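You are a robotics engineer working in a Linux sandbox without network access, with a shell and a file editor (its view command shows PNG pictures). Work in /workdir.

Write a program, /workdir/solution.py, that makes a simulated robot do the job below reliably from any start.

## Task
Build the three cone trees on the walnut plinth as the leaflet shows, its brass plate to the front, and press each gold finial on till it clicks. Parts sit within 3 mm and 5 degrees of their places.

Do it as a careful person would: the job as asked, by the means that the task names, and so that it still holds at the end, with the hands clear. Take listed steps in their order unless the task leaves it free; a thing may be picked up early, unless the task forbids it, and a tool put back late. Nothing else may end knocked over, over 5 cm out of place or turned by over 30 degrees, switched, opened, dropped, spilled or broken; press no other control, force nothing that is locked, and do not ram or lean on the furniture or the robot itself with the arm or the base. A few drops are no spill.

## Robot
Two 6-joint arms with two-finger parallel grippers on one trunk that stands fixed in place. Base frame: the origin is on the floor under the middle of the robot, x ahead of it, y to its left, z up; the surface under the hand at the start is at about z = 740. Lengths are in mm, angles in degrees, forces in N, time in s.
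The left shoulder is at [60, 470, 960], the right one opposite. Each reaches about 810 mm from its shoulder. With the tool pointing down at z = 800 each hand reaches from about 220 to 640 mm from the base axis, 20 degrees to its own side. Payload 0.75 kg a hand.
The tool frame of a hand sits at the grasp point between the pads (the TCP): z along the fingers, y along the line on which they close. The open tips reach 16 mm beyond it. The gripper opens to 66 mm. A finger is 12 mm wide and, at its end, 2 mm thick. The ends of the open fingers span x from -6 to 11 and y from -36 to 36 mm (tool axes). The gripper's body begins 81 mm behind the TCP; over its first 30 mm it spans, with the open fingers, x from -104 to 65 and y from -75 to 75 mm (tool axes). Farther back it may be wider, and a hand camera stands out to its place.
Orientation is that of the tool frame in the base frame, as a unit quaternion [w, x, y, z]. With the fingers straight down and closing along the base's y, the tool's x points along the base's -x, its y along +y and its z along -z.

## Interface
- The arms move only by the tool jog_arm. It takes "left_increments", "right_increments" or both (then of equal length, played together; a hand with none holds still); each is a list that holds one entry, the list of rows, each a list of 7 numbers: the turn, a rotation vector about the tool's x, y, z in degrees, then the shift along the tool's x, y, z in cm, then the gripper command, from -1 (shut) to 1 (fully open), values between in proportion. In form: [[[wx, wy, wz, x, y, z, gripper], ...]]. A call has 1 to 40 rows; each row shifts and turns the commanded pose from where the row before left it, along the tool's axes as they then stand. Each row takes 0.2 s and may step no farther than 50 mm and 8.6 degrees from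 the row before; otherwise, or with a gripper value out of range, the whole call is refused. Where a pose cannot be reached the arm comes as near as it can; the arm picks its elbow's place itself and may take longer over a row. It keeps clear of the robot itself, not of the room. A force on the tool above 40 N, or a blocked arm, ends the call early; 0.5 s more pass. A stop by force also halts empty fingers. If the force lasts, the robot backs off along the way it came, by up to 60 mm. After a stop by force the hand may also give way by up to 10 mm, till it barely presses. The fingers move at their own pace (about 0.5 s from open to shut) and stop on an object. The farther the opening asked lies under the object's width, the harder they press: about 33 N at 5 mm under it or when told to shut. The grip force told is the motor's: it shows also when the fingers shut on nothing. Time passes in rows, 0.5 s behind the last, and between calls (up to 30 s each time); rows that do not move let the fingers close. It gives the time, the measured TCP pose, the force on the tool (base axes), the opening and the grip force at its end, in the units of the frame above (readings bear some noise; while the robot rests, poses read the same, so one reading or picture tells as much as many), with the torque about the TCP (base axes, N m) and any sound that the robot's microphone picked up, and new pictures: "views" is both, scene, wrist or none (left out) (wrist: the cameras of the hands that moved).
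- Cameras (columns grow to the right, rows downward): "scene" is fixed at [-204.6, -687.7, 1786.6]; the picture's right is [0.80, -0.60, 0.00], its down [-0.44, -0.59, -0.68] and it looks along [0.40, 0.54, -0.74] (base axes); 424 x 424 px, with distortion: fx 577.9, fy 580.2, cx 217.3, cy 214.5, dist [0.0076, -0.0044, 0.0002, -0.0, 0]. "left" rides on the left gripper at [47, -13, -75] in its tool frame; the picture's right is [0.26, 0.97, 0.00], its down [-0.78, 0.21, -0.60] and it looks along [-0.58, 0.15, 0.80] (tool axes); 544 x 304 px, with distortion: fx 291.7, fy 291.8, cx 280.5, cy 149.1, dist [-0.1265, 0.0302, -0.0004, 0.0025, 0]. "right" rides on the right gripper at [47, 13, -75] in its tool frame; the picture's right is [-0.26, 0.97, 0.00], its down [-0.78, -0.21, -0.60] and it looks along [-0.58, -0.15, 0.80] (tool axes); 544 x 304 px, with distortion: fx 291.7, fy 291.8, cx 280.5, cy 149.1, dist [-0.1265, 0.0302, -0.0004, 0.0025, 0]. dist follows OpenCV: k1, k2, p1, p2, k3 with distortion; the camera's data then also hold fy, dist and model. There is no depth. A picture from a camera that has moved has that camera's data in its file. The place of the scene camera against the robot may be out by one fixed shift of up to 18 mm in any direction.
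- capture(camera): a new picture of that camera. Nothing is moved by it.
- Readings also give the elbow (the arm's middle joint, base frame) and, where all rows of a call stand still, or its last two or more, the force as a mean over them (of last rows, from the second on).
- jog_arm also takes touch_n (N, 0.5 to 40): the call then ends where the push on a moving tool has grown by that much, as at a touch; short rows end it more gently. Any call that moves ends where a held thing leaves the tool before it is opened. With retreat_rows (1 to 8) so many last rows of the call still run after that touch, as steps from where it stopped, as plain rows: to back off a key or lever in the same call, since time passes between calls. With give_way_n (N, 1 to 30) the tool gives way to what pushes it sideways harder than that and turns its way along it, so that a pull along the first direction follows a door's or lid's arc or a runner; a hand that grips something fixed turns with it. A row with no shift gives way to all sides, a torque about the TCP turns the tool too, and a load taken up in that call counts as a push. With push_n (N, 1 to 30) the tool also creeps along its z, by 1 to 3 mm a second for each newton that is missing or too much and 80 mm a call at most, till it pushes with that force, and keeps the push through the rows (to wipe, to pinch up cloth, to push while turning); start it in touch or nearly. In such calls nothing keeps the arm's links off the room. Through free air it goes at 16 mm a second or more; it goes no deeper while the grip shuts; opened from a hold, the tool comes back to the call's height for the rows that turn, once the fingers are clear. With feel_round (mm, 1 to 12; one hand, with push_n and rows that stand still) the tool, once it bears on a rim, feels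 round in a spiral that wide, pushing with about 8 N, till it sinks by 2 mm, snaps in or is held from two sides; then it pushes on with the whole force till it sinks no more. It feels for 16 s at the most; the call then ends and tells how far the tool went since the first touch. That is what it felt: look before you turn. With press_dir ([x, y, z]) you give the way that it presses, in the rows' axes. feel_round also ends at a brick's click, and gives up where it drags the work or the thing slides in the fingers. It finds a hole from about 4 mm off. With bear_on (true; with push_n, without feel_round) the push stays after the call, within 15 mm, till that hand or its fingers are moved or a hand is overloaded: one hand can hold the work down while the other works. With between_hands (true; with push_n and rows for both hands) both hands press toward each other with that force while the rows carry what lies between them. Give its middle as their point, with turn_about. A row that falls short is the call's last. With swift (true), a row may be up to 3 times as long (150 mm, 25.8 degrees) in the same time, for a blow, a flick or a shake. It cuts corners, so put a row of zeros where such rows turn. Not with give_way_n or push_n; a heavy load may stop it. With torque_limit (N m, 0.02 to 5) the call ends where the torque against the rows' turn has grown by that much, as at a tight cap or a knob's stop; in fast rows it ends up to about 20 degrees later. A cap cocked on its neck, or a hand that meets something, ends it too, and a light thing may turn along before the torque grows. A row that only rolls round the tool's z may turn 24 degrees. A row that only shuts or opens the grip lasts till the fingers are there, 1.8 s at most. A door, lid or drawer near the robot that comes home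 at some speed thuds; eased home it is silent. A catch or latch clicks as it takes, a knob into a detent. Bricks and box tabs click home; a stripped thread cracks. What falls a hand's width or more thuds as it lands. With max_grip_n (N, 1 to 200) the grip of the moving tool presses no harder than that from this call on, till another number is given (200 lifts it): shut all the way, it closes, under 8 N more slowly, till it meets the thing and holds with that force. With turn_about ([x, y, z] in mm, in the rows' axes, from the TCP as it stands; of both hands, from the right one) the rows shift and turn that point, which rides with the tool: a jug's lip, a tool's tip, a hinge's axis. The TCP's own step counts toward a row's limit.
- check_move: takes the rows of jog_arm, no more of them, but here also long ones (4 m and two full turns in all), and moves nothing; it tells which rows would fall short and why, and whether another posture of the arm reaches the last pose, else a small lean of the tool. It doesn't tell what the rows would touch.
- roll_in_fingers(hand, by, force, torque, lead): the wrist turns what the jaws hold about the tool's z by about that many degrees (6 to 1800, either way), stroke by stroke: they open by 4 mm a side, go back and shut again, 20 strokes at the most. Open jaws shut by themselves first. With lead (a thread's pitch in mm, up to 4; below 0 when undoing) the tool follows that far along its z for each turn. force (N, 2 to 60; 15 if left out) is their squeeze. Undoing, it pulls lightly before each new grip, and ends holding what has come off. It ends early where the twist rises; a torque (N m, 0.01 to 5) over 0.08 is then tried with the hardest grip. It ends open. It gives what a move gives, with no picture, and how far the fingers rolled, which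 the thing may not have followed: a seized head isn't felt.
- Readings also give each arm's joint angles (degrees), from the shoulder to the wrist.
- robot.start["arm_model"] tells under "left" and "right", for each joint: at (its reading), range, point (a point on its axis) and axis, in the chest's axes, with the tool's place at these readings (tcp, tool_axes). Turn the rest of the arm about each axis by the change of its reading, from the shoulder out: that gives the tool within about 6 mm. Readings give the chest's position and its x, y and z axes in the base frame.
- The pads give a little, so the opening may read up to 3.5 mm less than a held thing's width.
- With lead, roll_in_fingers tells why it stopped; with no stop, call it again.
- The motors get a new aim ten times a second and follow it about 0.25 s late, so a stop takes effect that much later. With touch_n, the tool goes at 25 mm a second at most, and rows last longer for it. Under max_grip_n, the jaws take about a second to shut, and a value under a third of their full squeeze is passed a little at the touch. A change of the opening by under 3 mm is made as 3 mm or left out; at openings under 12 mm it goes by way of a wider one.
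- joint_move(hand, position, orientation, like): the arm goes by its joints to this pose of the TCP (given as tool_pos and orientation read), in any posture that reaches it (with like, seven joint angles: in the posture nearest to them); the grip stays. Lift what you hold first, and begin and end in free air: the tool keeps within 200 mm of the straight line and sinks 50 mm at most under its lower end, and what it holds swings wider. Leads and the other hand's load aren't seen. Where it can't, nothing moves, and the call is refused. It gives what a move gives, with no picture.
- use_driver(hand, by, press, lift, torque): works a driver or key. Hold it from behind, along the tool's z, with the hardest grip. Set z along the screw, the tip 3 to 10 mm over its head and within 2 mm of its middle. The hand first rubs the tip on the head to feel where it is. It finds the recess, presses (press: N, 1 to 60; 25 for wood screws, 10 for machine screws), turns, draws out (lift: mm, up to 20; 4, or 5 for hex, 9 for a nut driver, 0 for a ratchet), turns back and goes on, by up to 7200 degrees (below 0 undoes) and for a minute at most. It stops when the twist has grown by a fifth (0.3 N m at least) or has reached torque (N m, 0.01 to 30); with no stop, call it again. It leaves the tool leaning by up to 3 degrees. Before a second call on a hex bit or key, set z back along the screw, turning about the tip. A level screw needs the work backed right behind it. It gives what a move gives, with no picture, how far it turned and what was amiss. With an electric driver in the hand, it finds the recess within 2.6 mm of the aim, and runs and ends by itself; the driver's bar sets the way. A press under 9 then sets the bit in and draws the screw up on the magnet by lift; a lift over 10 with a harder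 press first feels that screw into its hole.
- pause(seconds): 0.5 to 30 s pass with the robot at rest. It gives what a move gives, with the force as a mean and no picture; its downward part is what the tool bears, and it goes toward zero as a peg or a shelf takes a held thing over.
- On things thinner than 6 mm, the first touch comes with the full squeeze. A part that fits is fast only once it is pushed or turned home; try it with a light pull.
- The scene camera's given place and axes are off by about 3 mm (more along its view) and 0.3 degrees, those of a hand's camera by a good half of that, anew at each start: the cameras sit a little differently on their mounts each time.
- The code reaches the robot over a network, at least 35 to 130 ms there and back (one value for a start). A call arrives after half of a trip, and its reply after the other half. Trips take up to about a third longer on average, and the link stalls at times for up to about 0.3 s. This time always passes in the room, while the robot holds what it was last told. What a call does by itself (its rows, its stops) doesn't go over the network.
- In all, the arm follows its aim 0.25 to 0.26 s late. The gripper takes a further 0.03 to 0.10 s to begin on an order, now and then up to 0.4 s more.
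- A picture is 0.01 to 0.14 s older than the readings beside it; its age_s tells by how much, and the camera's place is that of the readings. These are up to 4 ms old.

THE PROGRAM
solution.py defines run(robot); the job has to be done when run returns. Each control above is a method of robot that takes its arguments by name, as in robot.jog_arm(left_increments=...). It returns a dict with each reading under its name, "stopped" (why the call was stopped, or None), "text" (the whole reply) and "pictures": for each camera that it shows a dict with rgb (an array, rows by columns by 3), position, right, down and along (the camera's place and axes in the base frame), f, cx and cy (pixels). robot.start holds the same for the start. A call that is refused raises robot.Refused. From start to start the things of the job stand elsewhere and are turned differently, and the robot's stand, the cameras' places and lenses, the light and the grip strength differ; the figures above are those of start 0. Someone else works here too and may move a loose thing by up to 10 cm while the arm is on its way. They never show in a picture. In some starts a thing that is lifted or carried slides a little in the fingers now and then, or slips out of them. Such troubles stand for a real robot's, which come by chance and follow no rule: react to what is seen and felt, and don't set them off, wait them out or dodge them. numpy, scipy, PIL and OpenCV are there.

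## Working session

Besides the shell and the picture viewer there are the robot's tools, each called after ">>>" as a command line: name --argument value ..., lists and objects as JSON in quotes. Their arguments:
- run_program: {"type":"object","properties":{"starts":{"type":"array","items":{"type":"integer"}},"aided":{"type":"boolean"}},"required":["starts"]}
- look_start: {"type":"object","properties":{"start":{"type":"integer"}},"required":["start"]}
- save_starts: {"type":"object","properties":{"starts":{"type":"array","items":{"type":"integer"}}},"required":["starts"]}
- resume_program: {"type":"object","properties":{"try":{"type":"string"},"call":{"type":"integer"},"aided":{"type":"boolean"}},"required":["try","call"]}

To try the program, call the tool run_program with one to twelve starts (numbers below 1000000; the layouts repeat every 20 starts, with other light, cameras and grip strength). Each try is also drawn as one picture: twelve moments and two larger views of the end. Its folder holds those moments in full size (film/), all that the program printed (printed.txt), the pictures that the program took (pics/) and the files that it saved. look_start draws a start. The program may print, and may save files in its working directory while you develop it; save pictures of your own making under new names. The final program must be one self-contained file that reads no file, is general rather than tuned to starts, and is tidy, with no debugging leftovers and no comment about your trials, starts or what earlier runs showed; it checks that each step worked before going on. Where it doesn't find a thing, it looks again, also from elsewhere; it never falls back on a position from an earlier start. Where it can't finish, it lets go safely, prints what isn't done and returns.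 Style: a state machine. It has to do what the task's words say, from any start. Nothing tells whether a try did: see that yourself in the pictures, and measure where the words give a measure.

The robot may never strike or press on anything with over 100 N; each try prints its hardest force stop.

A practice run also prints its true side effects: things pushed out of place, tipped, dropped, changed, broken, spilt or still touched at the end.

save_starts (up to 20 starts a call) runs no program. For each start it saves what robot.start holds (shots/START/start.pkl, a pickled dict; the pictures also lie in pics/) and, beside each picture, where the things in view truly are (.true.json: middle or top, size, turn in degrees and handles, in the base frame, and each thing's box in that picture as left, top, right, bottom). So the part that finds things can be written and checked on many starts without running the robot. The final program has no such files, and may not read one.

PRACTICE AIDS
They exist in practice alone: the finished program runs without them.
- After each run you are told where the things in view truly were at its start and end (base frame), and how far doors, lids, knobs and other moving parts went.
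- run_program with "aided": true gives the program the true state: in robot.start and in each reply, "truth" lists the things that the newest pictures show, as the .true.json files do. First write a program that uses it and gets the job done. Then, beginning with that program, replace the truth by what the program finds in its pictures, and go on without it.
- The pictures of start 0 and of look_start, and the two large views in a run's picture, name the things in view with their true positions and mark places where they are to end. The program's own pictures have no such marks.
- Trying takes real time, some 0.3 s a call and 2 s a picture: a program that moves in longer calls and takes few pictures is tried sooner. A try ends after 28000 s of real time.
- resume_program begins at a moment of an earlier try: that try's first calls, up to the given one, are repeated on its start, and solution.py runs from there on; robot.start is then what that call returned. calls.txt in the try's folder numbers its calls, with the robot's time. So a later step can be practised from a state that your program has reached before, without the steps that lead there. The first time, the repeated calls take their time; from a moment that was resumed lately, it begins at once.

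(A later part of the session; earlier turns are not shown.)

```bash
cd /workdir && cat src/42_holes.py src/44_calibrate.py src/46_find.py
```

```text
# ----------------------------------------------------------------------------- holes

RING = heading(np.arange(0, 360, 11.25))
HOLE_RADIUS = 5.4


def trace_hole(view, uv, area):
    """Fits a level circle's outline to a dark spot; gives its middle and its radius per mm of range."""
    spot = view.eye + view.rays(uv)[0]
    spokes = view.project(view.eye + 300 * (spot - view.eye) + RING) - uv
    gain = np.sqrt(area / np.pi / abs(np.linalg.det(spokes[[0, 8]])))
    steps = np.linspace(0.4, 1.6, 25)
    basis = np.column_stack([np.ones(len(RING)), RING[:, :2]])
    for _ in range(3):
        levels = sample(view.grey, uv + gain * steps[:, None] * spokes[:, None])
        rise = np.maximum(np.diff(levels, axis=1), 0) ** 3 + 1e-9
        edge = rise @ (steps[1:] + steps[:-1]) / 2 / rise.sum(1)
        fit = np.linalg.lstsq(basis, edge, rcond=None)[0]
        uv, gain = uv + gain * fit[1:] @ spokes[[0, 8]], gain * fit[0]
    dark, light = levels[:, :4].mean(), np.percentile(levels[:, 14:].max(1), 15)
    if np.std(edge - basis @ fit) > 0.085 or dark > 0.45 * light:
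        return None
    return uv, gain / 300


def dark_holes(view):
    """Pixels and angular radii of the round, dark, upward holes in a picture."""
    around = cv2.morphologyEx(view.grey, cv2.MORPH_CLOSE, cv2.getStructuringElement(cv2.MORPH_ELLIPSE, (25, 25)))
    holes = []
    for share in (0.15, 0.3, 0.45):
        _, _, stats, centres = cv2.connectedComponentsWithStats((view.grey < share * around - 0.001).astype(np.uint8), 4)
        for (_, _, width, height, area), uv in zip(stats, centres):
            if not (10 < area < 450 and area > 0.55 * width * height and max(width, height) < 2.2 * min(width, height)):
                continue
            if not view.inside(uv, max(width, height)) or view.rays(uv)[0, 2] > -0.5:
                continue
            if any(np.linalg.norm(uv - known) < 4 for known, _ in holes):
                continue
            hole = trace_hole(view, uv, area)
            if hole is not None:
                holes.append(hole)
    return holes


# ----------------------------------------------------------------------------- calibration

PLINTH_TOP = 774.0
HOLE_PITCH = 105.0
HOLE_LEVELS = np.array([766.0, PLINTH_TOP, 780.0, 826.0, 846.0, 866.0])


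class Trouble(Exception):
    """A step did not work."""


class Calibration:
    """Finds the arms' errors from holes that show in several pictures (bundle adjustment)."""

    def __init__(self, views):
        self.views = views
        self.kins = list(dict.fromkeys(view.kin for view in views))
        found = [(i, uv, size) for i, view in enumerate(views) for uv, size in dark_holes(view)]
        self.owner = np.array([i for i, _, _ in found], int)
        self.size = np.array([size for _, _, size in found])
        self.local = np.array([views[i].rays(uv)[0] @ views[i].rot for i, uv, _ in found]).reshape(-1, 3)
        self.arm = np.array([self.kins.index(views[i].kin) for i in self.owner], int)
        self.q = np.array([views[i].q for i in self.owner]).reshape(-1, 6)

    def sight_lines(self, cals):
        rots, eyes = np.zeros((len(self.q), 3, 3)), np.zeros((len(self.q), 3))
        for arm, (kin, cal) in enumerate(zip(self.kins, cals)):
            mine = self.arm == arm
            rots[mine], eyes[mine] = kin.camera(self.q[mine], cal)
        return rots, eyes, (rots @ self.local[..., None])[..., 0]

    def rough_wrist(self, arm):
        """Tries wrist errors on a grid and keeps those under which the most holes coincide."""
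        kin, mine = self.kins[arm], self.arm == arm
        apart = self.owner[mine][:, None] != self.owner[mine]
        best = -1.0
        for wrist in itertools.product(np.arange(-9, 9.1, 1.5), np.arange(-6, 6.1, 1.5), np.arange(-9, 9.1, 3)):
            cal = CAL_START.copy()
            cal[3:6] = wrist
            rots, eyes = kin.camera(self.q[mine], cal)
            rays = (rots @ self.local[mine][..., None])[..., 0]
            spots = eyes + rays * ((PLINTH_TOP - eyes[:, 2]) / rays[:, 2])[:, None]
            score = (np.exp(-((spots[:, None] - spots) ** 2).sum(-1) / (2 * 9.0 ** 2)) * apart).sum()
            if score > best:
                best, kin.cal = score, cal

    def gather(self, use, levels, within):
        """Groups sightings into holes: a list of (place, sighting numbers)."""
        _, eyes, rays = self.sight_lines([kin.cal for kin in self.kins])
        ranges = (np.array(levels)[:, None] - eyes[:, 2]) / rays[:, 2]
        places = (eyes + ranges[..., None] * rays)[:, use].reshape(-1, 3)
        towards = places[:, None] - eyes
        radius = np.linalg.norm(towards, axis=-1) * self.size
        miss = np.linalg.norm(np.cross(towards, rays), axis=-1)
        near = np.exp(-0.5 * (miss / within) ** 2) * (miss < 2 * within) * (np.abs(radius - HOLE_RADIUS) < 1.2) * use
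        holes = []
        while len(places):
            best = near.sum(1).argmax()
            members = np.flatnonzero(near[best])
            if len(members) < 3:
                break
            holes.append((places[best], members))
            near[:, members] = 0
        return holes

    def adjust(self, holes, firmness):
        """Fits the arms' errors and the holes' places; firmness is each height's spread."""
        members = np.concatenate([members for _, members in holes])
        which = np.repeat(np.arange(len(holes)), [len(members) for _, members in holes])
        guess = np.array([place for place, _ in holes])
        count = len(CAL_START) * len(self.kins)

        def misses(x):
            cals, places = x[:count].reshape(len(self.kins), -1), x[count:].reshape(-1, 3)
            rots, eyes, _ = self.sight_lines(cals)
            seen = unit(((places[which] - eyes[members])[:, None] @ rots[members])[:, 0])
            sights = (seen - self.local[members]).ravel() / 0.0008
            heights = (places[:, 2] - guess[:, 2]) / firmness
            doubtful = np.concatenate([sights, heights])
            return np.concatenate([np.sign(doubtful) * np.sqrt(4 * np.log1p(doubtful ** 2 / 4)),
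                                   ((cals - CAL_START) / CAL_SPREAD).ravel()])

        start = np.concatenate([kin.cal for kin in self.kins] + [guess.ravel()])
        x = least_squares(misses, start, x_scale="jac", max_nfev=40, ftol=1e-4).x
        for kin, cal in zip(self.kins, x[:count].reshape(len(self.kins), -1)):
            kin.cal = cal
        return [(place, members) for place, (_, members) in zip(x[count:].reshape(-1, 3), holes)]

    def solve(self):
        """Calibrates both arms; returns the holes' places, the plinth's three first."""
        rows, others = [], []
        for arm in range(len(self.kins)):
            self.rough_wrist(arm)
            for within in (8.0, 4.0):
                holes = self.gather(self.arm == arm, [PLINTH_TOP], within)
                if len(holes) < 3:
                    raise Trouble("too few holes were seen")
                holes = self.adjust(holes, 8.0)
            row = plinth_row([place for place, _ in holes])
            rows.append([holes[i] for i in row])
            others += [hole for i, hole in enumerate(holes) if i not in row]
        plinth = [(np.mean([place for place, _ in same], 0) * [1, 1, 0] + PLINTH_TOP * UP,
                   np.concatenate([members for _, members in same])) for same in zip(*rows)]
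        self.adjust(plinth + others, np.array([0.1] * 3 + [20.0] * len(others)))
        for within, firmness in ((1.5, 2.0), (0.7, 0.3)):
            holes = self.adjust(self.gather(self.arm >= 0, HOLE_LEVELS, within), firmness)
        for view in self.views:
            view.place()
        places = [place for place, _ in holes]
        row = plinth_row(places)
        return [places[i] for i in row] + [place for i, place in enumerate(places) if i not in row]


def plinth_row(places):
    """Numbers of the three holes that lie as the plinth's do, from right to left."""
    def misfit(row):
        a, b, c = (places[i] for i in row)
        return np.linalg.norm(a + c - 2 * b) + abs(np.linalg.norm(c - a) - 2 * HOLE_PITCH) / 2 + abs(c[2] - a[2])

    order = sorted((i for i, place in enumerate(places) if abs(place[2] - PLINTH_TOP) < 20), key=lambda i: places[i][1])
    row = min(itertools.combinations(order, 3), key=misfit, default=None)
    if row is None or misfit(row) > 10:
        raise Trouble("the plinth was not found")
    return list(row)


# ----------------------------------------------------------------------------- finding parts

class Plan:
    """Top-down maps of a patch of the table, put together from several pictures."""

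    CELL = 2.0

    def __init__(self, views, low, high):
        self.views = views
        xs, ys = (np.arange(a, b, self.CELL) for a, b in zip(low, high))
        self.grid = np.stack(np.meshgrid(xs, ys, [0.0], indexing="ij"), -1)[:, :, 0]
        self.levels = {}

    def level(self, height):
        """Mean edge directions, as doubled angles, on a level plane."""
        if height not in self.levels:
            coarse, size = self.grid[::4, ::4] + height * UP, self.grid.shape[1::-1]
            edges, weights = 0.0, 0.0
            cells = np.stack(np.meshgrid(np.arange(size[0]), np.arange(size[1])), -1).astype(np.float32) / 4
            for view in self.views:
                near = np.clip(400 / np.linalg.norm(coarse - view.eye, axis=-1), 0, 1.3) ** 3
                seen = cv2.erode((view.sees(coarse) * near).astype(np.float32), np.ones((3, 3)))
                weight = cv2.remap(seen, cells, None, cv2.INTER_LINEAR)[..., None]
                uv = cv2.remap(view.project(coarse).astype(np.float32), cells, None, cv2.INTER_LINEAR)
                light = cv2.remap(view.light, uv, None, cv2.INTER_LINEAR)
                dx, dy = (cv2.Sobel(light, -1, i, 1 - i, scale=0.125) for i in (0, 1))
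                xx, yy, xy = ((a * b).sum(2) for a, b in ((dx, dx), (dy, dy), (dx, dy)))
                floor = (0.12 * cv2.remap(view.level, uv, None, cv2.INTER_LINEAR)) ** 2 + 1e-9
                edges = edges + weight * np.dstack([xx - yy, 2 * xy]) / (xx + yy + floor)[..., None]
                weights = weights + weight
            self.levels[height] = edges / (weights + 0.5)
        return self.levels[height]

    def match(self, corners, height):
        """How well a closed, level outline about each cell lies on edges."""
        reach = int(np.abs(corners).max() / self.CELL) + 4
        kernel, total = np.zeros((2 * reach + 1, 2 * reach + 1, 2)), 0.0
        for a, b in zip(corners, np.roll(corners, -1, 0)):
            length, twice = np.linalg.norm(b - a), 2 * np.arctan2(*(b - a)[1::-1])
            count = int(2 * length) + 1
            cells = np.rint((a + np.outer((np.arange(count) + 0.5) / count, b - a)) / self.CELL).astype(int) + reach
            np.add.at(kernel, (cells[:, 0], cells[:, 1]), -length / count * np.array([np.cos(twice), np.sin(twice)]))
            total += length
        kernel, edges = cv2.GaussianBlur(kernel, (0, 0), 0.5) / total, self.level(height)
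        return sum(cv2.filter2D(edges[..., k], -1, kernel[..., k], borderType=cv2.BORDER_CONSTANT) for k in (0, 1))

    def best_turn(self, corners, height, angles):
        """For each cell the best match of an outline turned by one of the angles, and that angle."""
        scores = np.array([self.match(corners @ about(2, angle).T, height) for angle in angles])
        return scores.max(0), np.asarray(angles)[scores.argmax(0)]

    def peaks(self, scores, count, apart=10.0):
        size = 2 * int(apart / self.CELL) + 1
        tops = scores >= cv2.dilate(scores, np.ones((size, size)))
        order = np.argsort(-scores[tops])[:count]
        return [tuple(cell) for cell in np.argwhere(tops)[order]]


def rectangle(depth, width):
    return np.array([[-1, -1, 0], [1, -1, 0], [1, 1, 0], [-1, 1, 0]]) * [depth / 2, width / 2, 0]


TABLE_TOP = 738.0
BOARD_TOP = 746.0
STANDING = (2.0, 2.0, 0.3, 0.3, 0.3, 0.0)
TILTED = (2.5, 2.5, 2.0, 3.5, 3.5, 0.0)
LYING = (1.5, 1.5, 0.5, 1.0, 1.0, 6.0)
TABLE_AREA = (180.0, -640.0), (780.0, 640.0)
LEAST_MATCH = {"spool": 0.42, "disc": 0.42, "cone": 0.4, "collar": 0.3, "finial": 0.3}
LEAST_SUPPORT = {"rod": 0.28, "spool": 0.38, "disc": 0.38, "cone": 0.4, "collar": 0.3, "finial": 0.38}


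def nearest_views(views, point, count=6):
    return sorted((view for view in views if view.sees(point)), key=lambda view: np.linalg.norm(view.eye - point))[:count]


def gold(view, points, middle):
    """How golden (0 to 1) points look: gold has far less blue than what lies round the middle."""
    light = sample(view.light, view.project(np.vstack([middle + 26 * RING, points])))
    blue = light[:, 2] / (light.sum(1) + 0.003)
    return np.clip(1 - blue[len(RING):] / np.median(blue[:len(RING)]), 0, 1)


def finial_pose(standing, views):
    """A finial stands, unless its gold spike shows beside the ball."""
    ball = standing.at(BALL)
    axes = heading(np.arange(0, 360, 7.5))
    golden, counts = 0.0, 0.5
    for view in views:
        spikes = ball + 14.5 * axes
        clear = view.sees(spikes) & (np.linalg.norm(np.cross(spikes - ball, unit(ball - view.eye)), axis=1) > 12.8)
        golden, counts = golden + clear * gold(view, spikes, ball), counts + clear
    if np.max(golden / counts) < 0.35:
        return standing
    axis = unit(np.maximum(golden / counts - 0.25, 0) ** 2 @ axes)
    return Pose(ball - BALL * axis, axis)


def resting_pose(kind, spot, views, board):
    """The way that a part rests with its top over a spot, and how well the pictures bear it out."""
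    shape, spot = kind.shape, spot * [1, 1, 0]
    local = (spot - board.middle) @ board.rot
    beyond = np.abs(local[:2]) - board.half[:2]
    outward = board.rot[:, beyond.argmax()] * np.sign(local[beyond.argmax()])
    views = nearest_views(views, spot + (BOARD_TOP + shape.height / 2) * UP)
    if kind.role == "finial":
        standing = Pose(spot + (BOARD_TOP if beyond.max() < 0 else TABLE_TOP) * UP)
        standing, _ = fit_pose(BALL_SHAPE, standing, views, STANDING)
        if not views or np.mean([gold(view, standing.at(BALL) + 6 * RING, standing.at(BALL)) for view in views]) < 0.5:
            return standing, 0.0
        guess = finial_pose(standing, views)
        return fit_pose(shape, guess, views, STANDING if guess.axis[2] > 0.5 else LYING, BALL)
    fits = []
    if beyond.max() < 3:
        fits.append(fit_pose(shape, Pose(spot + BOARD_TOP * UP), views, STANDING))
    if beyond.max() > shape.radius - 3:
        fits.append(fit_pose(shape, Pose(spot + TABLE_TOP * UP), views, STANDING))
    if 0 < beyond.max() < shape.radius + 12:
        axis = unit(UP + outward * 8 / (1.4 * shape.radius + 5))
        guess = Pose(spot + (BOARD_TOP - 2.5) * UP - shape.height * axis * [1, 1, 0], axis)
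        fits.append(fit_pose(shape, guess, views, TILTED, shape.height))
    return max(fits, key=lambda fit: fit[1])


def find_upright(plan, kind, board, known, wanted):
    """Up to so many further parts of a kind that stand (finials may lie) clear of the known ones."""
    scores = np.mean([plan.match(radius * RING, BOARD_TOP + height) for radius, height in kind.rings], 0)
    found = []
    for cell in plan.peaks(scores, 14):
        spot = plan.grid[cell] + (BOARD_TOP + 10) * UP
        if len(found) == wanted or scores[cell] < LEAST_MATCH[kind.role]:
            break
        if any(thing.distance(spot) < min(kind.shape.radius - 6, 10) for thing in known + found):
            continue
        pose, support = resting_pose(kind, spot, plan.views, board)
        if support > LEAST_SUPPORT[kind.role]:
            found.append(Part(kind, pose))
    return found


def find_board(plan):
    """The board under the parts, by the three edges that the robot's stand cannot hide."""
    scores, angles = plan.best_turn(rectangle(380, 900)[[0, 1, 2, 3, 2, 1]], BOARD_TOP, np.arange(-6, 6.1, 0.5))
    cell = plan.peaks(scores, 1)[0]
    return Block(plan.grid[cell] + (BOARD_TOP - 4) * UP, (380, 900, 8), about(2, angles[cell]))


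def find_rack(plan, plinth):
    """The rack in which the rods come."""
    scores, angles = plan.best_turn(rectangle(30, 200), BOARD_TOP + 25, np.arange(-20.0, 21))
    scores[plinth.distance(plan.grid + PLINTH_TOP * UP) < 15] = 0
    cell = plan.peaks(scores, 1)[0]
    if scores[cell] < 0.4:
        raise Trouble("the rack was not found")
    return Block(plan.grid[cell] + (BOARD_TOP + 12.5) * UP, (32, 202, 25), about(2, angles[cell]))


def find_rods(plan, rack, kinds):
    """Those of the rods that stand in the rack."""
    fits = []
    for offset in (-70, 0, 70):
        guess = Pose(rack.middle + offset * rack.rot[:, 1] - 12.5 * UP)
        views = nearest_views(plan.views, guess.at(135), 8)
        fits.append([fit_pose(kind.shape, guess, views, (2, 2, 0.2, 0.7, 0.7, 0)) for kind in kinds])
    orders = itertools.permutations(range(3), len(kinds))
    order = max(orders, key=lambda slots: sum(fits[s][i][1] for i, s in enumerate(slots)))
    return [Part(kinds[i], fits[s][i][0]) for i, s in enumerate(order) if fits[s][i][1] > LEAST_SUPPORT["rod"]]


def find_leaflet(plan, rack):
    """The leaflet on its stand, which leans back behind the rack."""
    scores, angles = plan.best_turn(rectangle(0, 420), TABLE_TOP, np.arange(-25.0, 26))
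    behind = plan.grid - rack.middle
    scores[(behind[..., 0] < 75) | (behind[..., 0] > 200) | (np.abs(behind[..., 1]) > 200)] = 0
    cell = plan.peaks(scores, 1)[0]
    rot = about(2, angles[cell]) @ about(1, 22)
    return Block(plan.grid[cell] + TABLE_TOP * UP + rot @ [48, 0, 160], (100, 520, 360), rot)
```

```bash
cd /workdir && cat src/50_hand.py src/55_scene.py src/60_plan.py
```

```text
# ----------------------------------------------------------------------------- moving a hand

FRICTION = np.array([0.17, 0.37, 0.42, 0.16, 0.25, 0.18])
STIFFNESS = np.radians([43.0, 265.0, 227.0, 10.0, 37.0, 10.4])
FULL_OPENING = 66.0


class Hand:
    """Moves one arm. Each command leads the joints by the angle that their friction takes up."""

    def __init__(self, robot, name):
        self.robot, self.name = robot, name
        self.kin = Kinematics(1 if name == "right" else -1)
        self.grip = 1.0
        self.lead = np.zeros(6)
        self.heard = []
        self.mounts = []
        self.read(robot.start)

    def read(self, reply):
        self.reply = reply
        w, x, y, z = reply[self.name + "_orientation"]
        self.told = Rotation.from_quat([x, y, z, w]).as_matrix(), np.array(reply[self.name + "_tool_pos"], float)
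        self.q = self.kin.read_joints(*self.told)
        if np.isnan(self.q).any():
            self.q = np.delete(np.array(reply[self.name + "_joint angles"], float), 2)
        self.opening = float(reply[self.name + "_opening"])
        self.heard += [line for line in reply["text"].splitlines() if line.startswith("heard")]

    def pose(self):
        return self.kin.pose(self.q)

    def picture(self):
        """A new picture; each also tells once more how the camera is given to sit on the tool."""
        picture = self.robot.capture(camera=self.name)["pictures"][self.name]
        view, (rot, pos) = View(picture), self.told
        self.mounts.append((rot.T @ view.rot, (view.eye - pos) @ rot))
        return picture

    def fix_mount(self):
        rots, places = zip(*self.mounts)
        self.kin.mount = Rotation.from_matrix(rots).mean().as_matrix(), np.mean(places, 0)

    def look(self):
        view = HandView(self.picture(), self.kin, self.opening)
        self.q = view.q
        return view

    def friction(self, q):
        """The shoulder's friction grows with the arm's reach."""
        reach = np.linalg.norm((self.kin.chain(q)[1] - self.kin.shoulder)[:2])
        return FRICTION + np.array([0, 0.00163 * reach, 0, 0, 0, 0])

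    def send(self, aims, rest=0, **options):
        """Commands a row for each set of joint angles."""
        aims = np.vstack([self.q + self.lead, np.reshape(aims, (-1, 6))])
        rot, pos = self.kin.read_pose(aims)
        rows = [[*turn_of(rot[i].T @ rot[i + 1]), *((pos[i + 1] - pos[i]) @ rot[i] / 10), self.grip]
                for i in range(len(aims) - 1)] + [[0, 0, 0, 0, 0, 0, self.grip]] * rest
        for i in range(0, len(rows), 40):
            part = [[float(v) for v in row] for row in rows[i:i + 40]]
            self.read(self.robot.jog_arm(**{self.name + "_increments": [part]}, views="none", **options))
            if self.reply["stopped"] or "out of reach" in self.reply["text"]:
                self.lead = np.zeros(6)
                raise Trouble(f"the {self.name} arm stopped early: {self.reply['stopped'] or 'out of reach'}")
        self.lead = aims[-1] - self.q

    def make_up(self, share, expected=0.0):
        """Has the next commands make up for a share of what the joints lag beyond their friction."""
        lag, friction = self.lead - expected, self.friction(self.q)
        self.lead = self.lead - share * (lag - np.clip(lag, -friction, friction))

    def aims_for(self, track):
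        """The commands under which the joints follow a track of joint angles."""
        ways = np.diff(np.vstack([self.q, track]), axis=0) * JOINT_LEVERS
        return [q + np.clip(way * len(track) / 0.3, -1, 1) * self.friction(q) for q, way in zip(track, ways)]

    def joints(self, rot, pos):
        q = self.kin.joints(rot, pos)
        if np.isnan(q).any():
            raise Trouble(f"a place is out of the {self.name} arm's reach")
        return q

    def slide(self, rot, pos, step=12.0, free=True, **options):
        """Moves the tool along the straight way to a true pose; free tells that it meets nothing."""
        rot0, pos0 = self.pose()
        swing, length = turn_of(rot @ rot0.T), np.linalg.norm(pos - pos0)
        count = int(max(length / step, np.linalg.norm(swing) / 4)) + 1
        t = np.arange(1, count + 1)[:, None] / count
        self.send(self.aims_for(self.joints(turn(t * swing) @ rot0, pos0 + t * (pos - pos0))), **options)
        if free:
            self.make_up(0.45 if length < 30 else 0.8)

    def settle(self, rot, pos, within, tries):
        """Corrects till the tool is at the pose."""
        for _ in range(tries):
            if np.linalg.norm(self.pose()[1] - pos) < within:
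                break
            self.slide(rot, pos)

    def push(self, rot, pos, force, trim):
        """Leads the joints beyond a pose by what makes the tool push down with that force."""
        q = self.joints(rot, pos)
        sinking = (pos[2] - self.kin.pose(q + 0.01 * np.eye(6))[1][:, 2]) / np.radians(0.01) / 1000
        aim = q + np.sign(self.joints(rot, pos - UP) - q) * self.friction(q) + force * sinking / STIFFNESS + trim
        self.ease_to(aim)

    def ease_to(self, aim):
        last = self.q + self.lead
        count = int(np.linalg.norm((aim - last) * JOINT_LEVERS) / 8) + 1
        self.send(np.linspace(last, aim, count + 1)[1:])

    def relax(self):
        """Stops pushing on whatever the tool touches."""
        self.ease_to(self.q)

    def travel(self, corners, pace=1.0):
        """Runs along straight lines in joint space, slowly at both ends."""
        corners = np.vstack([self.q, corners])
        fine = np.vstack([np.linspace(a, b, 60, endpoint=False) for a, b in zip(corners, corners[1:])] + [corners[-1]])
        rot, pos = self.kin.read_pose(fine)
        swing = np.linalg.norm(turn_of(np.swapaxes(rot[:-1], 1, 2) @ rot[1:]), axis=1)
        steps = np.maximum(np.linalg.norm(np.diff(pos, axis=0), axis=1), 5 * swing) + 1e-6
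        done = np.cumsum(steps) - steps / 2
        speed = pace * np.minimum(32, 10 + 0.4 * np.minimum(done, steps.sum() - done))
        clock = np.concatenate([[0], np.cumsum(steps / speed)])
        ticks = np.linspace(0, clock[-1], int(clock[-1]) + 2)[1:]
        self.send(self.aims_for(np.column_stack([np.interp(ticks, clock, angles) for angles in fine.T])), rest=1)
        self.make_up(1.0)

    def set_opening(self, width, rest=2, **options):
        self.grip = float(np.clip(2 * width / FULL_OPENING - 1, -1, 1))
        self.send([], rest, **options)


# ----------------------------------------------------------------------------- the work place

ROBOT_BODY = [Block((0, 0, 810), (352, 1400, 50)), Block((60, 470, 900), (130, 130, 220)),
              Block((60, -470, 900), (130, 130, 220))]


class Scene:
    """What is known of the table: the plinth with its trees, the loose parts and what else stands there."""

    def __init__(self, holes, plan):
        self.holes = np.array(holes[:3]) * [1, 1, 0] + PLINTH_TOP * UP
        across = unit(self.holes[2] - self.holes[0])
        self.plinth = Block(self.holes[1] - 14 * UP, (98, 328, 28), np.column_stack([np.cross(across, UP), across, UP]))
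        self.trees = [[], [], []]
        self.board = find_board(plan)
        self.rack = find_rack(plan, self.plinth)
        self.leaflet = find_leaflet(plan, self.rack)
        self.take_stock(plan)

    def things(self):
        return [self.plinth, self.rack, self.leaflet] + self.loose + [part for tree in self.trees for part in tree]

    def missing(self, role):
        """The kinds of that role whose parts are neither built in nor known to lie somewhere."""
        kinds = [kind for step in LEAFLET for kind in step if kind.role == role]
        for part in self.things():
            same = [kind for kind in kinds if isinstance(part, Part) and kind.name == part.kind.name]
            if same:
                kinds.remove(same[0])
        return kinds

    def take_stock(self, plan):
        """Finds the loose parts afresh."""
        self.loose = []
        self.loose += find_rods(plan, self.rack, self.missing("rod"))
        for role in ("cone", "spool", "disc", "collar", "finial"):
            kinds = self.missing(role)
            for name in dict.fromkeys(kind.name for kind in kinds):
                same = [kind for kind in kinds if kind.name == name]
                self.loose += find_upright(plan, same[0], self.board, self.things(), len(same))

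    def way_onto(self, tree):
        """Where the foot of a tree's next part belongs, and where it meets the tree on its way down."""
        hole, parts = self.holes[tree], self.trees[tree]
        seat = hole + LEAFLET[len(parts)][tree].seat * UP
        return seat, parts[0].top() if parts else hole

    def mark(self, tree):
        """The shape and pose of what a tree's next part has to meet."""
        parts = self.trees[tree]
        if not parts:
            return HOLE, Pose(self.holes[tree])
        shape = TENON if len(parts) > 3 else ROD_TOP
        return shape, Pose(parts[0].top() - shape.height * parts[0].pose.axis, parts[0].pose.axis)

    def see_mark(self, tree, views):
        """Measures a tree's mark in close views."""
        parts = self.trees[tree]
        shape, guess = self.mark(tree)
        spread = (2.5, 2.5, 0.8) + (0, 0, 0) if shape is HOLE else (2.5, 2.5, 0.8, 0.8, 0.8, 0)
        pose, support = fit_pose(shape, guess, views, spread, shape.height)
        if support < 0.3:
            raise Trouble("the tree was not seen")
        if parts:
            top = pose.at(shape.height)
            axis = unit(top - self.holes[tree] + 11 * UP)
            parts[0].pose = Pose(top - parts[0].kind.shape.height * axis, axis)
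        else:
            self.holes[tree] = pose.foot


def gaps(points, things):
    """The distance of points from the nearest of some things, up to FAR."""
    flat = points.reshape(-1, 3)
    x, y, z = np.ascontiguousarray(flat.T)
    gap = np.full(len(flat), FAR)
    for thing in things:
        low, high = thing.bounds()
        near = np.flatnonzero((z < high[2] + FAR) & (y > low[1] - FAR) & (y < high[1] + FAR))
        near = near[(x[near] > low[0] - FAR) & (x[near] < high[0] + FAR)]
        if len(near):
            gap[near] = np.minimum(gap[near], thing.distance(flat[near]))
    return gap.reshape(points.shape[:-1])


def arm_blocks(kin, q):
    """Boxes round an arm's hand and forearm."""
    elbow, wrist, fore, _ = kin.chain(q)
    rot, pos = kin.pose(q)
    return [Block(pos + rot @ [-22, 0, -115], (180, 150, 264), rot), Block((elbow + wrist) / 2, (100, 100, 400), fore)]


class Space:
    """How much room one hand has among the things, at a given opening and with its load."""

    def __init__(self, kin, things, opening, load=None):
        self.kin, self.things = kin, things
        self.fingers, self.body = gripper_points(round(opening), kin.side)
        if load is not None:
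            self.fingers = np.vstack([self.fingers, load.surface()])

    def measure(self, q):
        """For each posture the least gap to any thing, and the lowest point of fingers and load."""
        rot, pos = self.kin.pose(q)
        elbow, wrist, _, _ = self.kin.chain(q)
        fingers, body = (points @ np.swapaxes(rot, 1, 2) + pos[:, None] for points in (self.fingers, self.body))
        forearm = wrist[:, None] + np.linspace(0, 0.8, 7)[:, None] * (elbow - wrist)[:, None]
        forearm = (forearm[:, :, None] + 45 * np.vstack([np.eye(3), -np.eye(3)])).reshape(len(q), -1, 3)
        gap = gaps(np.concatenate([fingers, body, forearm], 1), self.things).min(1)
        return np.minimum(gap, body[..., 2].min(1) - BOARD_TOP), fingers[..., 2].min(1)

    def room(self, q):
        gap, lowest = self.measure(q)
        return np.minimum(gap, lowest - BOARD_TOP)

    def along(self, rots, places, floor=BOARD_TOP):
        """For ways of tool poses (way, pose), the joint angles and each way's least gap; -1 if barred."""
        q = self.kin.joints(rots, places)
        fine = ((q > JOINT_LOW + 3) & (q < JOINT_HIGH - 3)).all((1, 2))
        least = np.full(len(q), -1.0)
        if fine.any():
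            gap, lowest = (v.reshape(-1, q.shape[1]).min(1) for v in self.measure(q[fine].reshape(-1, 6)))
            least[fine] = np.where(lowest > floor + 1, gap, -1)
        return q, least

    def route(self, start, goal, margin):
        """Corners of a free way in joint space, or None."""
        ends = np.array([start, goal])
        rots, places = self.kin.pose(ends)
        slack = np.minimum(self.room(ends), margin) - 1.5
        nodes = [ends, self.high_postures()]
        for rot, pos in zip(rots, places):
            inward = unit((self.kin.shoulder - pos) * [1, 1, 0])
            shifts = [up * UP + back * way for up in (0, 50, 110, 190, 270) for way in (-rot[:, 2], inward)
                      for back in (0, 60, 140)]
            nodes.append(self.kin.joints(rot, pos + np.unique(shifts, axis=0)))
        nodes = np.vstack(nodes)
        nodes = np.vstack([ends, nodes[2:][~np.isnan(nodes[2:]).any(1)]])

        def free(q):
            reach = np.linalg.norm(self.kin.pose(q)[1][:, None] - places, axis=-1)
            return self.room(q) >= np.minimum((slack + 0.1 * reach).min(1), margin)

        nodes = nodes[free(nodes) | (np.arange(len(nodes)) < 2)]
        cost = np.linalg.norm((nodes[:, None] - nodes) * JOINT_LEVERS, axis=-1) + 25
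        checked = set()
        for _ in range(250):
            before = dijkstra(cost, indices=1, return_predecessors=True)[1]
            if before[0] < 0:
                return None
            path = [0]
            while path[-1] != 1:
                path.append(before[path[-1]])
            for a, b in zip(path, path[1:]):
                if (a, b) not in checked:
                    t = np.linspace(0, 1, int(cost[a, b] / 12) + 2)[1:-1, None]
                    if not free(nodes[a] + t * (nodes[b] - nodes[a])).all():
                        cost[a, b] = cost[b, a] = 0
                        break
                    checked.add((a, b))
            else:
                return nodes[path[1:]]
        return None

    def high_postures(self):
        azimuth, lean, x, y, z = np.random.default_rng(0).uniform(
            (-30, -10, 230, -480, 1000), (100, 50, 500, 60, 1150), (90, 5)).T
        side = self.kin.side
        return self.kin.joints(attitude(side * azimuth, lean), np.column_stack([x, side * y, z]))


# ----------------------------------------------------------------------------- choosing postures

AZIMUTHS = np.arange(-180, 180, 10.0)
LEANS = (35, 25, 45, 55, 70, 90, 10)
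STAND_OFF = 65.0
HOVER = 17.0
LIFT = 45.0
PAD_MIDDLE = 3.0


def way_cost(q, gap):
    """Prefers room, and postures away from full stretch and from the joints' limits."""
    q = np.nan_to_num(q)
    excess = [(60 - q[..., 2]) / 22, (32 - q[..., 4]) / 9, (q[..., 4] - 105) / 9, np.abs(q[..., 3]) / 45,
              (np.abs(q[..., 5]) - 60) / 50]
    strain = sum(np.maximum(term, 0) ** 2 for term in excess).max(1)
    return np.where(gap >= 2.5, strain + (np.maximum(12 - gap, 0) / 4) ** 2, np.inf)


def grip_pose(part, rot):
    """Where the tool stands when it grips a part with that rotation."""
    return part.pose.at(part.kind.grip) - rot @ [PAD_MIDDLE, 0, part.kind.depth]


def planned_load(kind, lean):
    """A part as it would sit in the fingers, in the tool's axes."""
    axis = UP @ attitude(0, lean)
    return Part(kind, Pose([PAD_MIDDLE, 0, kind.depth] - kind.grip * axis, axis))


def upright_turns(load):
    """For each azimuth the tool's rotation that stands the load upright."""
    forward = unit(np.cross([0, 1, 0], load.pose.axis))
    return about(2, AZIMUTHS) @ np.array([forward, np.cross(load.pose.axis, forward), load.pose.axis])


def best_pick(kin, things, part, lean):
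    """The cost of the best way to pick a part up, and its turn about the part's axis."""
    rots = frame_of(part.pose.axis) @ attitude(AZIMUTHS, lean)
    places = grip_pose(part, rots)[:, None]
    floor = BOARD_TOP if part.bounds()[0][2] > BOARD_TOP - 3 else TABLE_TOP
    ways = places - np.array([0, 0.4, 1])[:, None] * STAND_OFF * rots[:, None, :, 2]
    others = [thing for thing in things if thing is not part]
    q, gap = Space(kin, others, part.kind.opening).along(rots[:, None], ways, floor)
    own = Space(kin, [part], part.kind.opening).along(rots[:, None], ways, floor)[1]
    lifts = places + np.array([[0, 0, 20], [0, 0, LIFT]])
    lifting = Space(kin, others, part.kind.width).along(rots[:, None], lifts, floor)[1]
    cost = way_cost(q, np.where(own > 1.5, np.minimum(gap, lifting), -1))
    return cost.min(), rots[cost.argmin()]


def best_seating(kin, things, load, seat, entry):
    """The cost of the best way to lower a load from entry to seat, and the tool's rotation."""
    rots = upright_turns(load)
    places = np.linspace(entry + HOVER * UP, seat + 2 * UP, 5) - (rots @ load.pose.foot)[:, None]
    retreat = places[:, -1:] - np.array([[0.4], [1]]) * STAND_OFF * rots[:, None, :, 2]
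    ways = np.concatenate([places, retreat], 1)
    cost = way_cost(*Space(kin, things, load.kind.opening).along(rots[:, None], ways))
    return cost.min(), rots[cost.argmin()]


def vantages(space, eye, marks, rots, spots, start, count, ignoring=()):
    """Postures from which the hand's camera sees the marks from different sides.

    eye is a view in the tool's axes; spots are places in those axes at which to have the
    first mark."""
    rots, spots = np.repeat(rots, len(spots), 0), np.tile(spots, (len(rots), 1))
    places = marks[0] - (rots @ spots[..., None])[..., 0]
    seen = eye.sees((marks - places[:, None]) @ rots, 8).mean(1)
    keep = np.flatnonzero(seen > 0.5)
    q, gap = space.along(rots[keep, None], places[keep, None])
    keep, q, gap = keep[gap > 12], q[gap > 12], gap[gap > 12]
    if not len(keep):
        return []
    eyes = places[keep] + rots[keep] @ eye.eye
    lines = marks + np.linspace(0.05, 0.8, 16)[:, None, None, None] * (eyes[:, None] - marks)
    hidden = (gaps(lines, [thing for thing in space.things if thing not in ignoring]) < 1).any(0).mean(1)
    ranges = np.linalg.norm(eyes - marks[0], axis=1)
    effort = np.linalg.norm((q[:, 0] - start) * JOINT_LEVERS, axis=1)
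    cost = 12 * (1 - seen[keep] + hidden) + 0.5 * way_cost(q, gap - 8) + ranges / 100 + effort / 300
    bearings, chosen = unit(eyes - marks[0]), []
    for _ in range(count):
        best = cost.argmin()
        chosen.append(q[best, 0])
        apart = np.degrees(np.arccos(np.clip(bearings @ bearings[best], -1, 1)))
        cost = cost + (np.maximum(40 - apart, 0) / 16) ** 2
    return chosen
```

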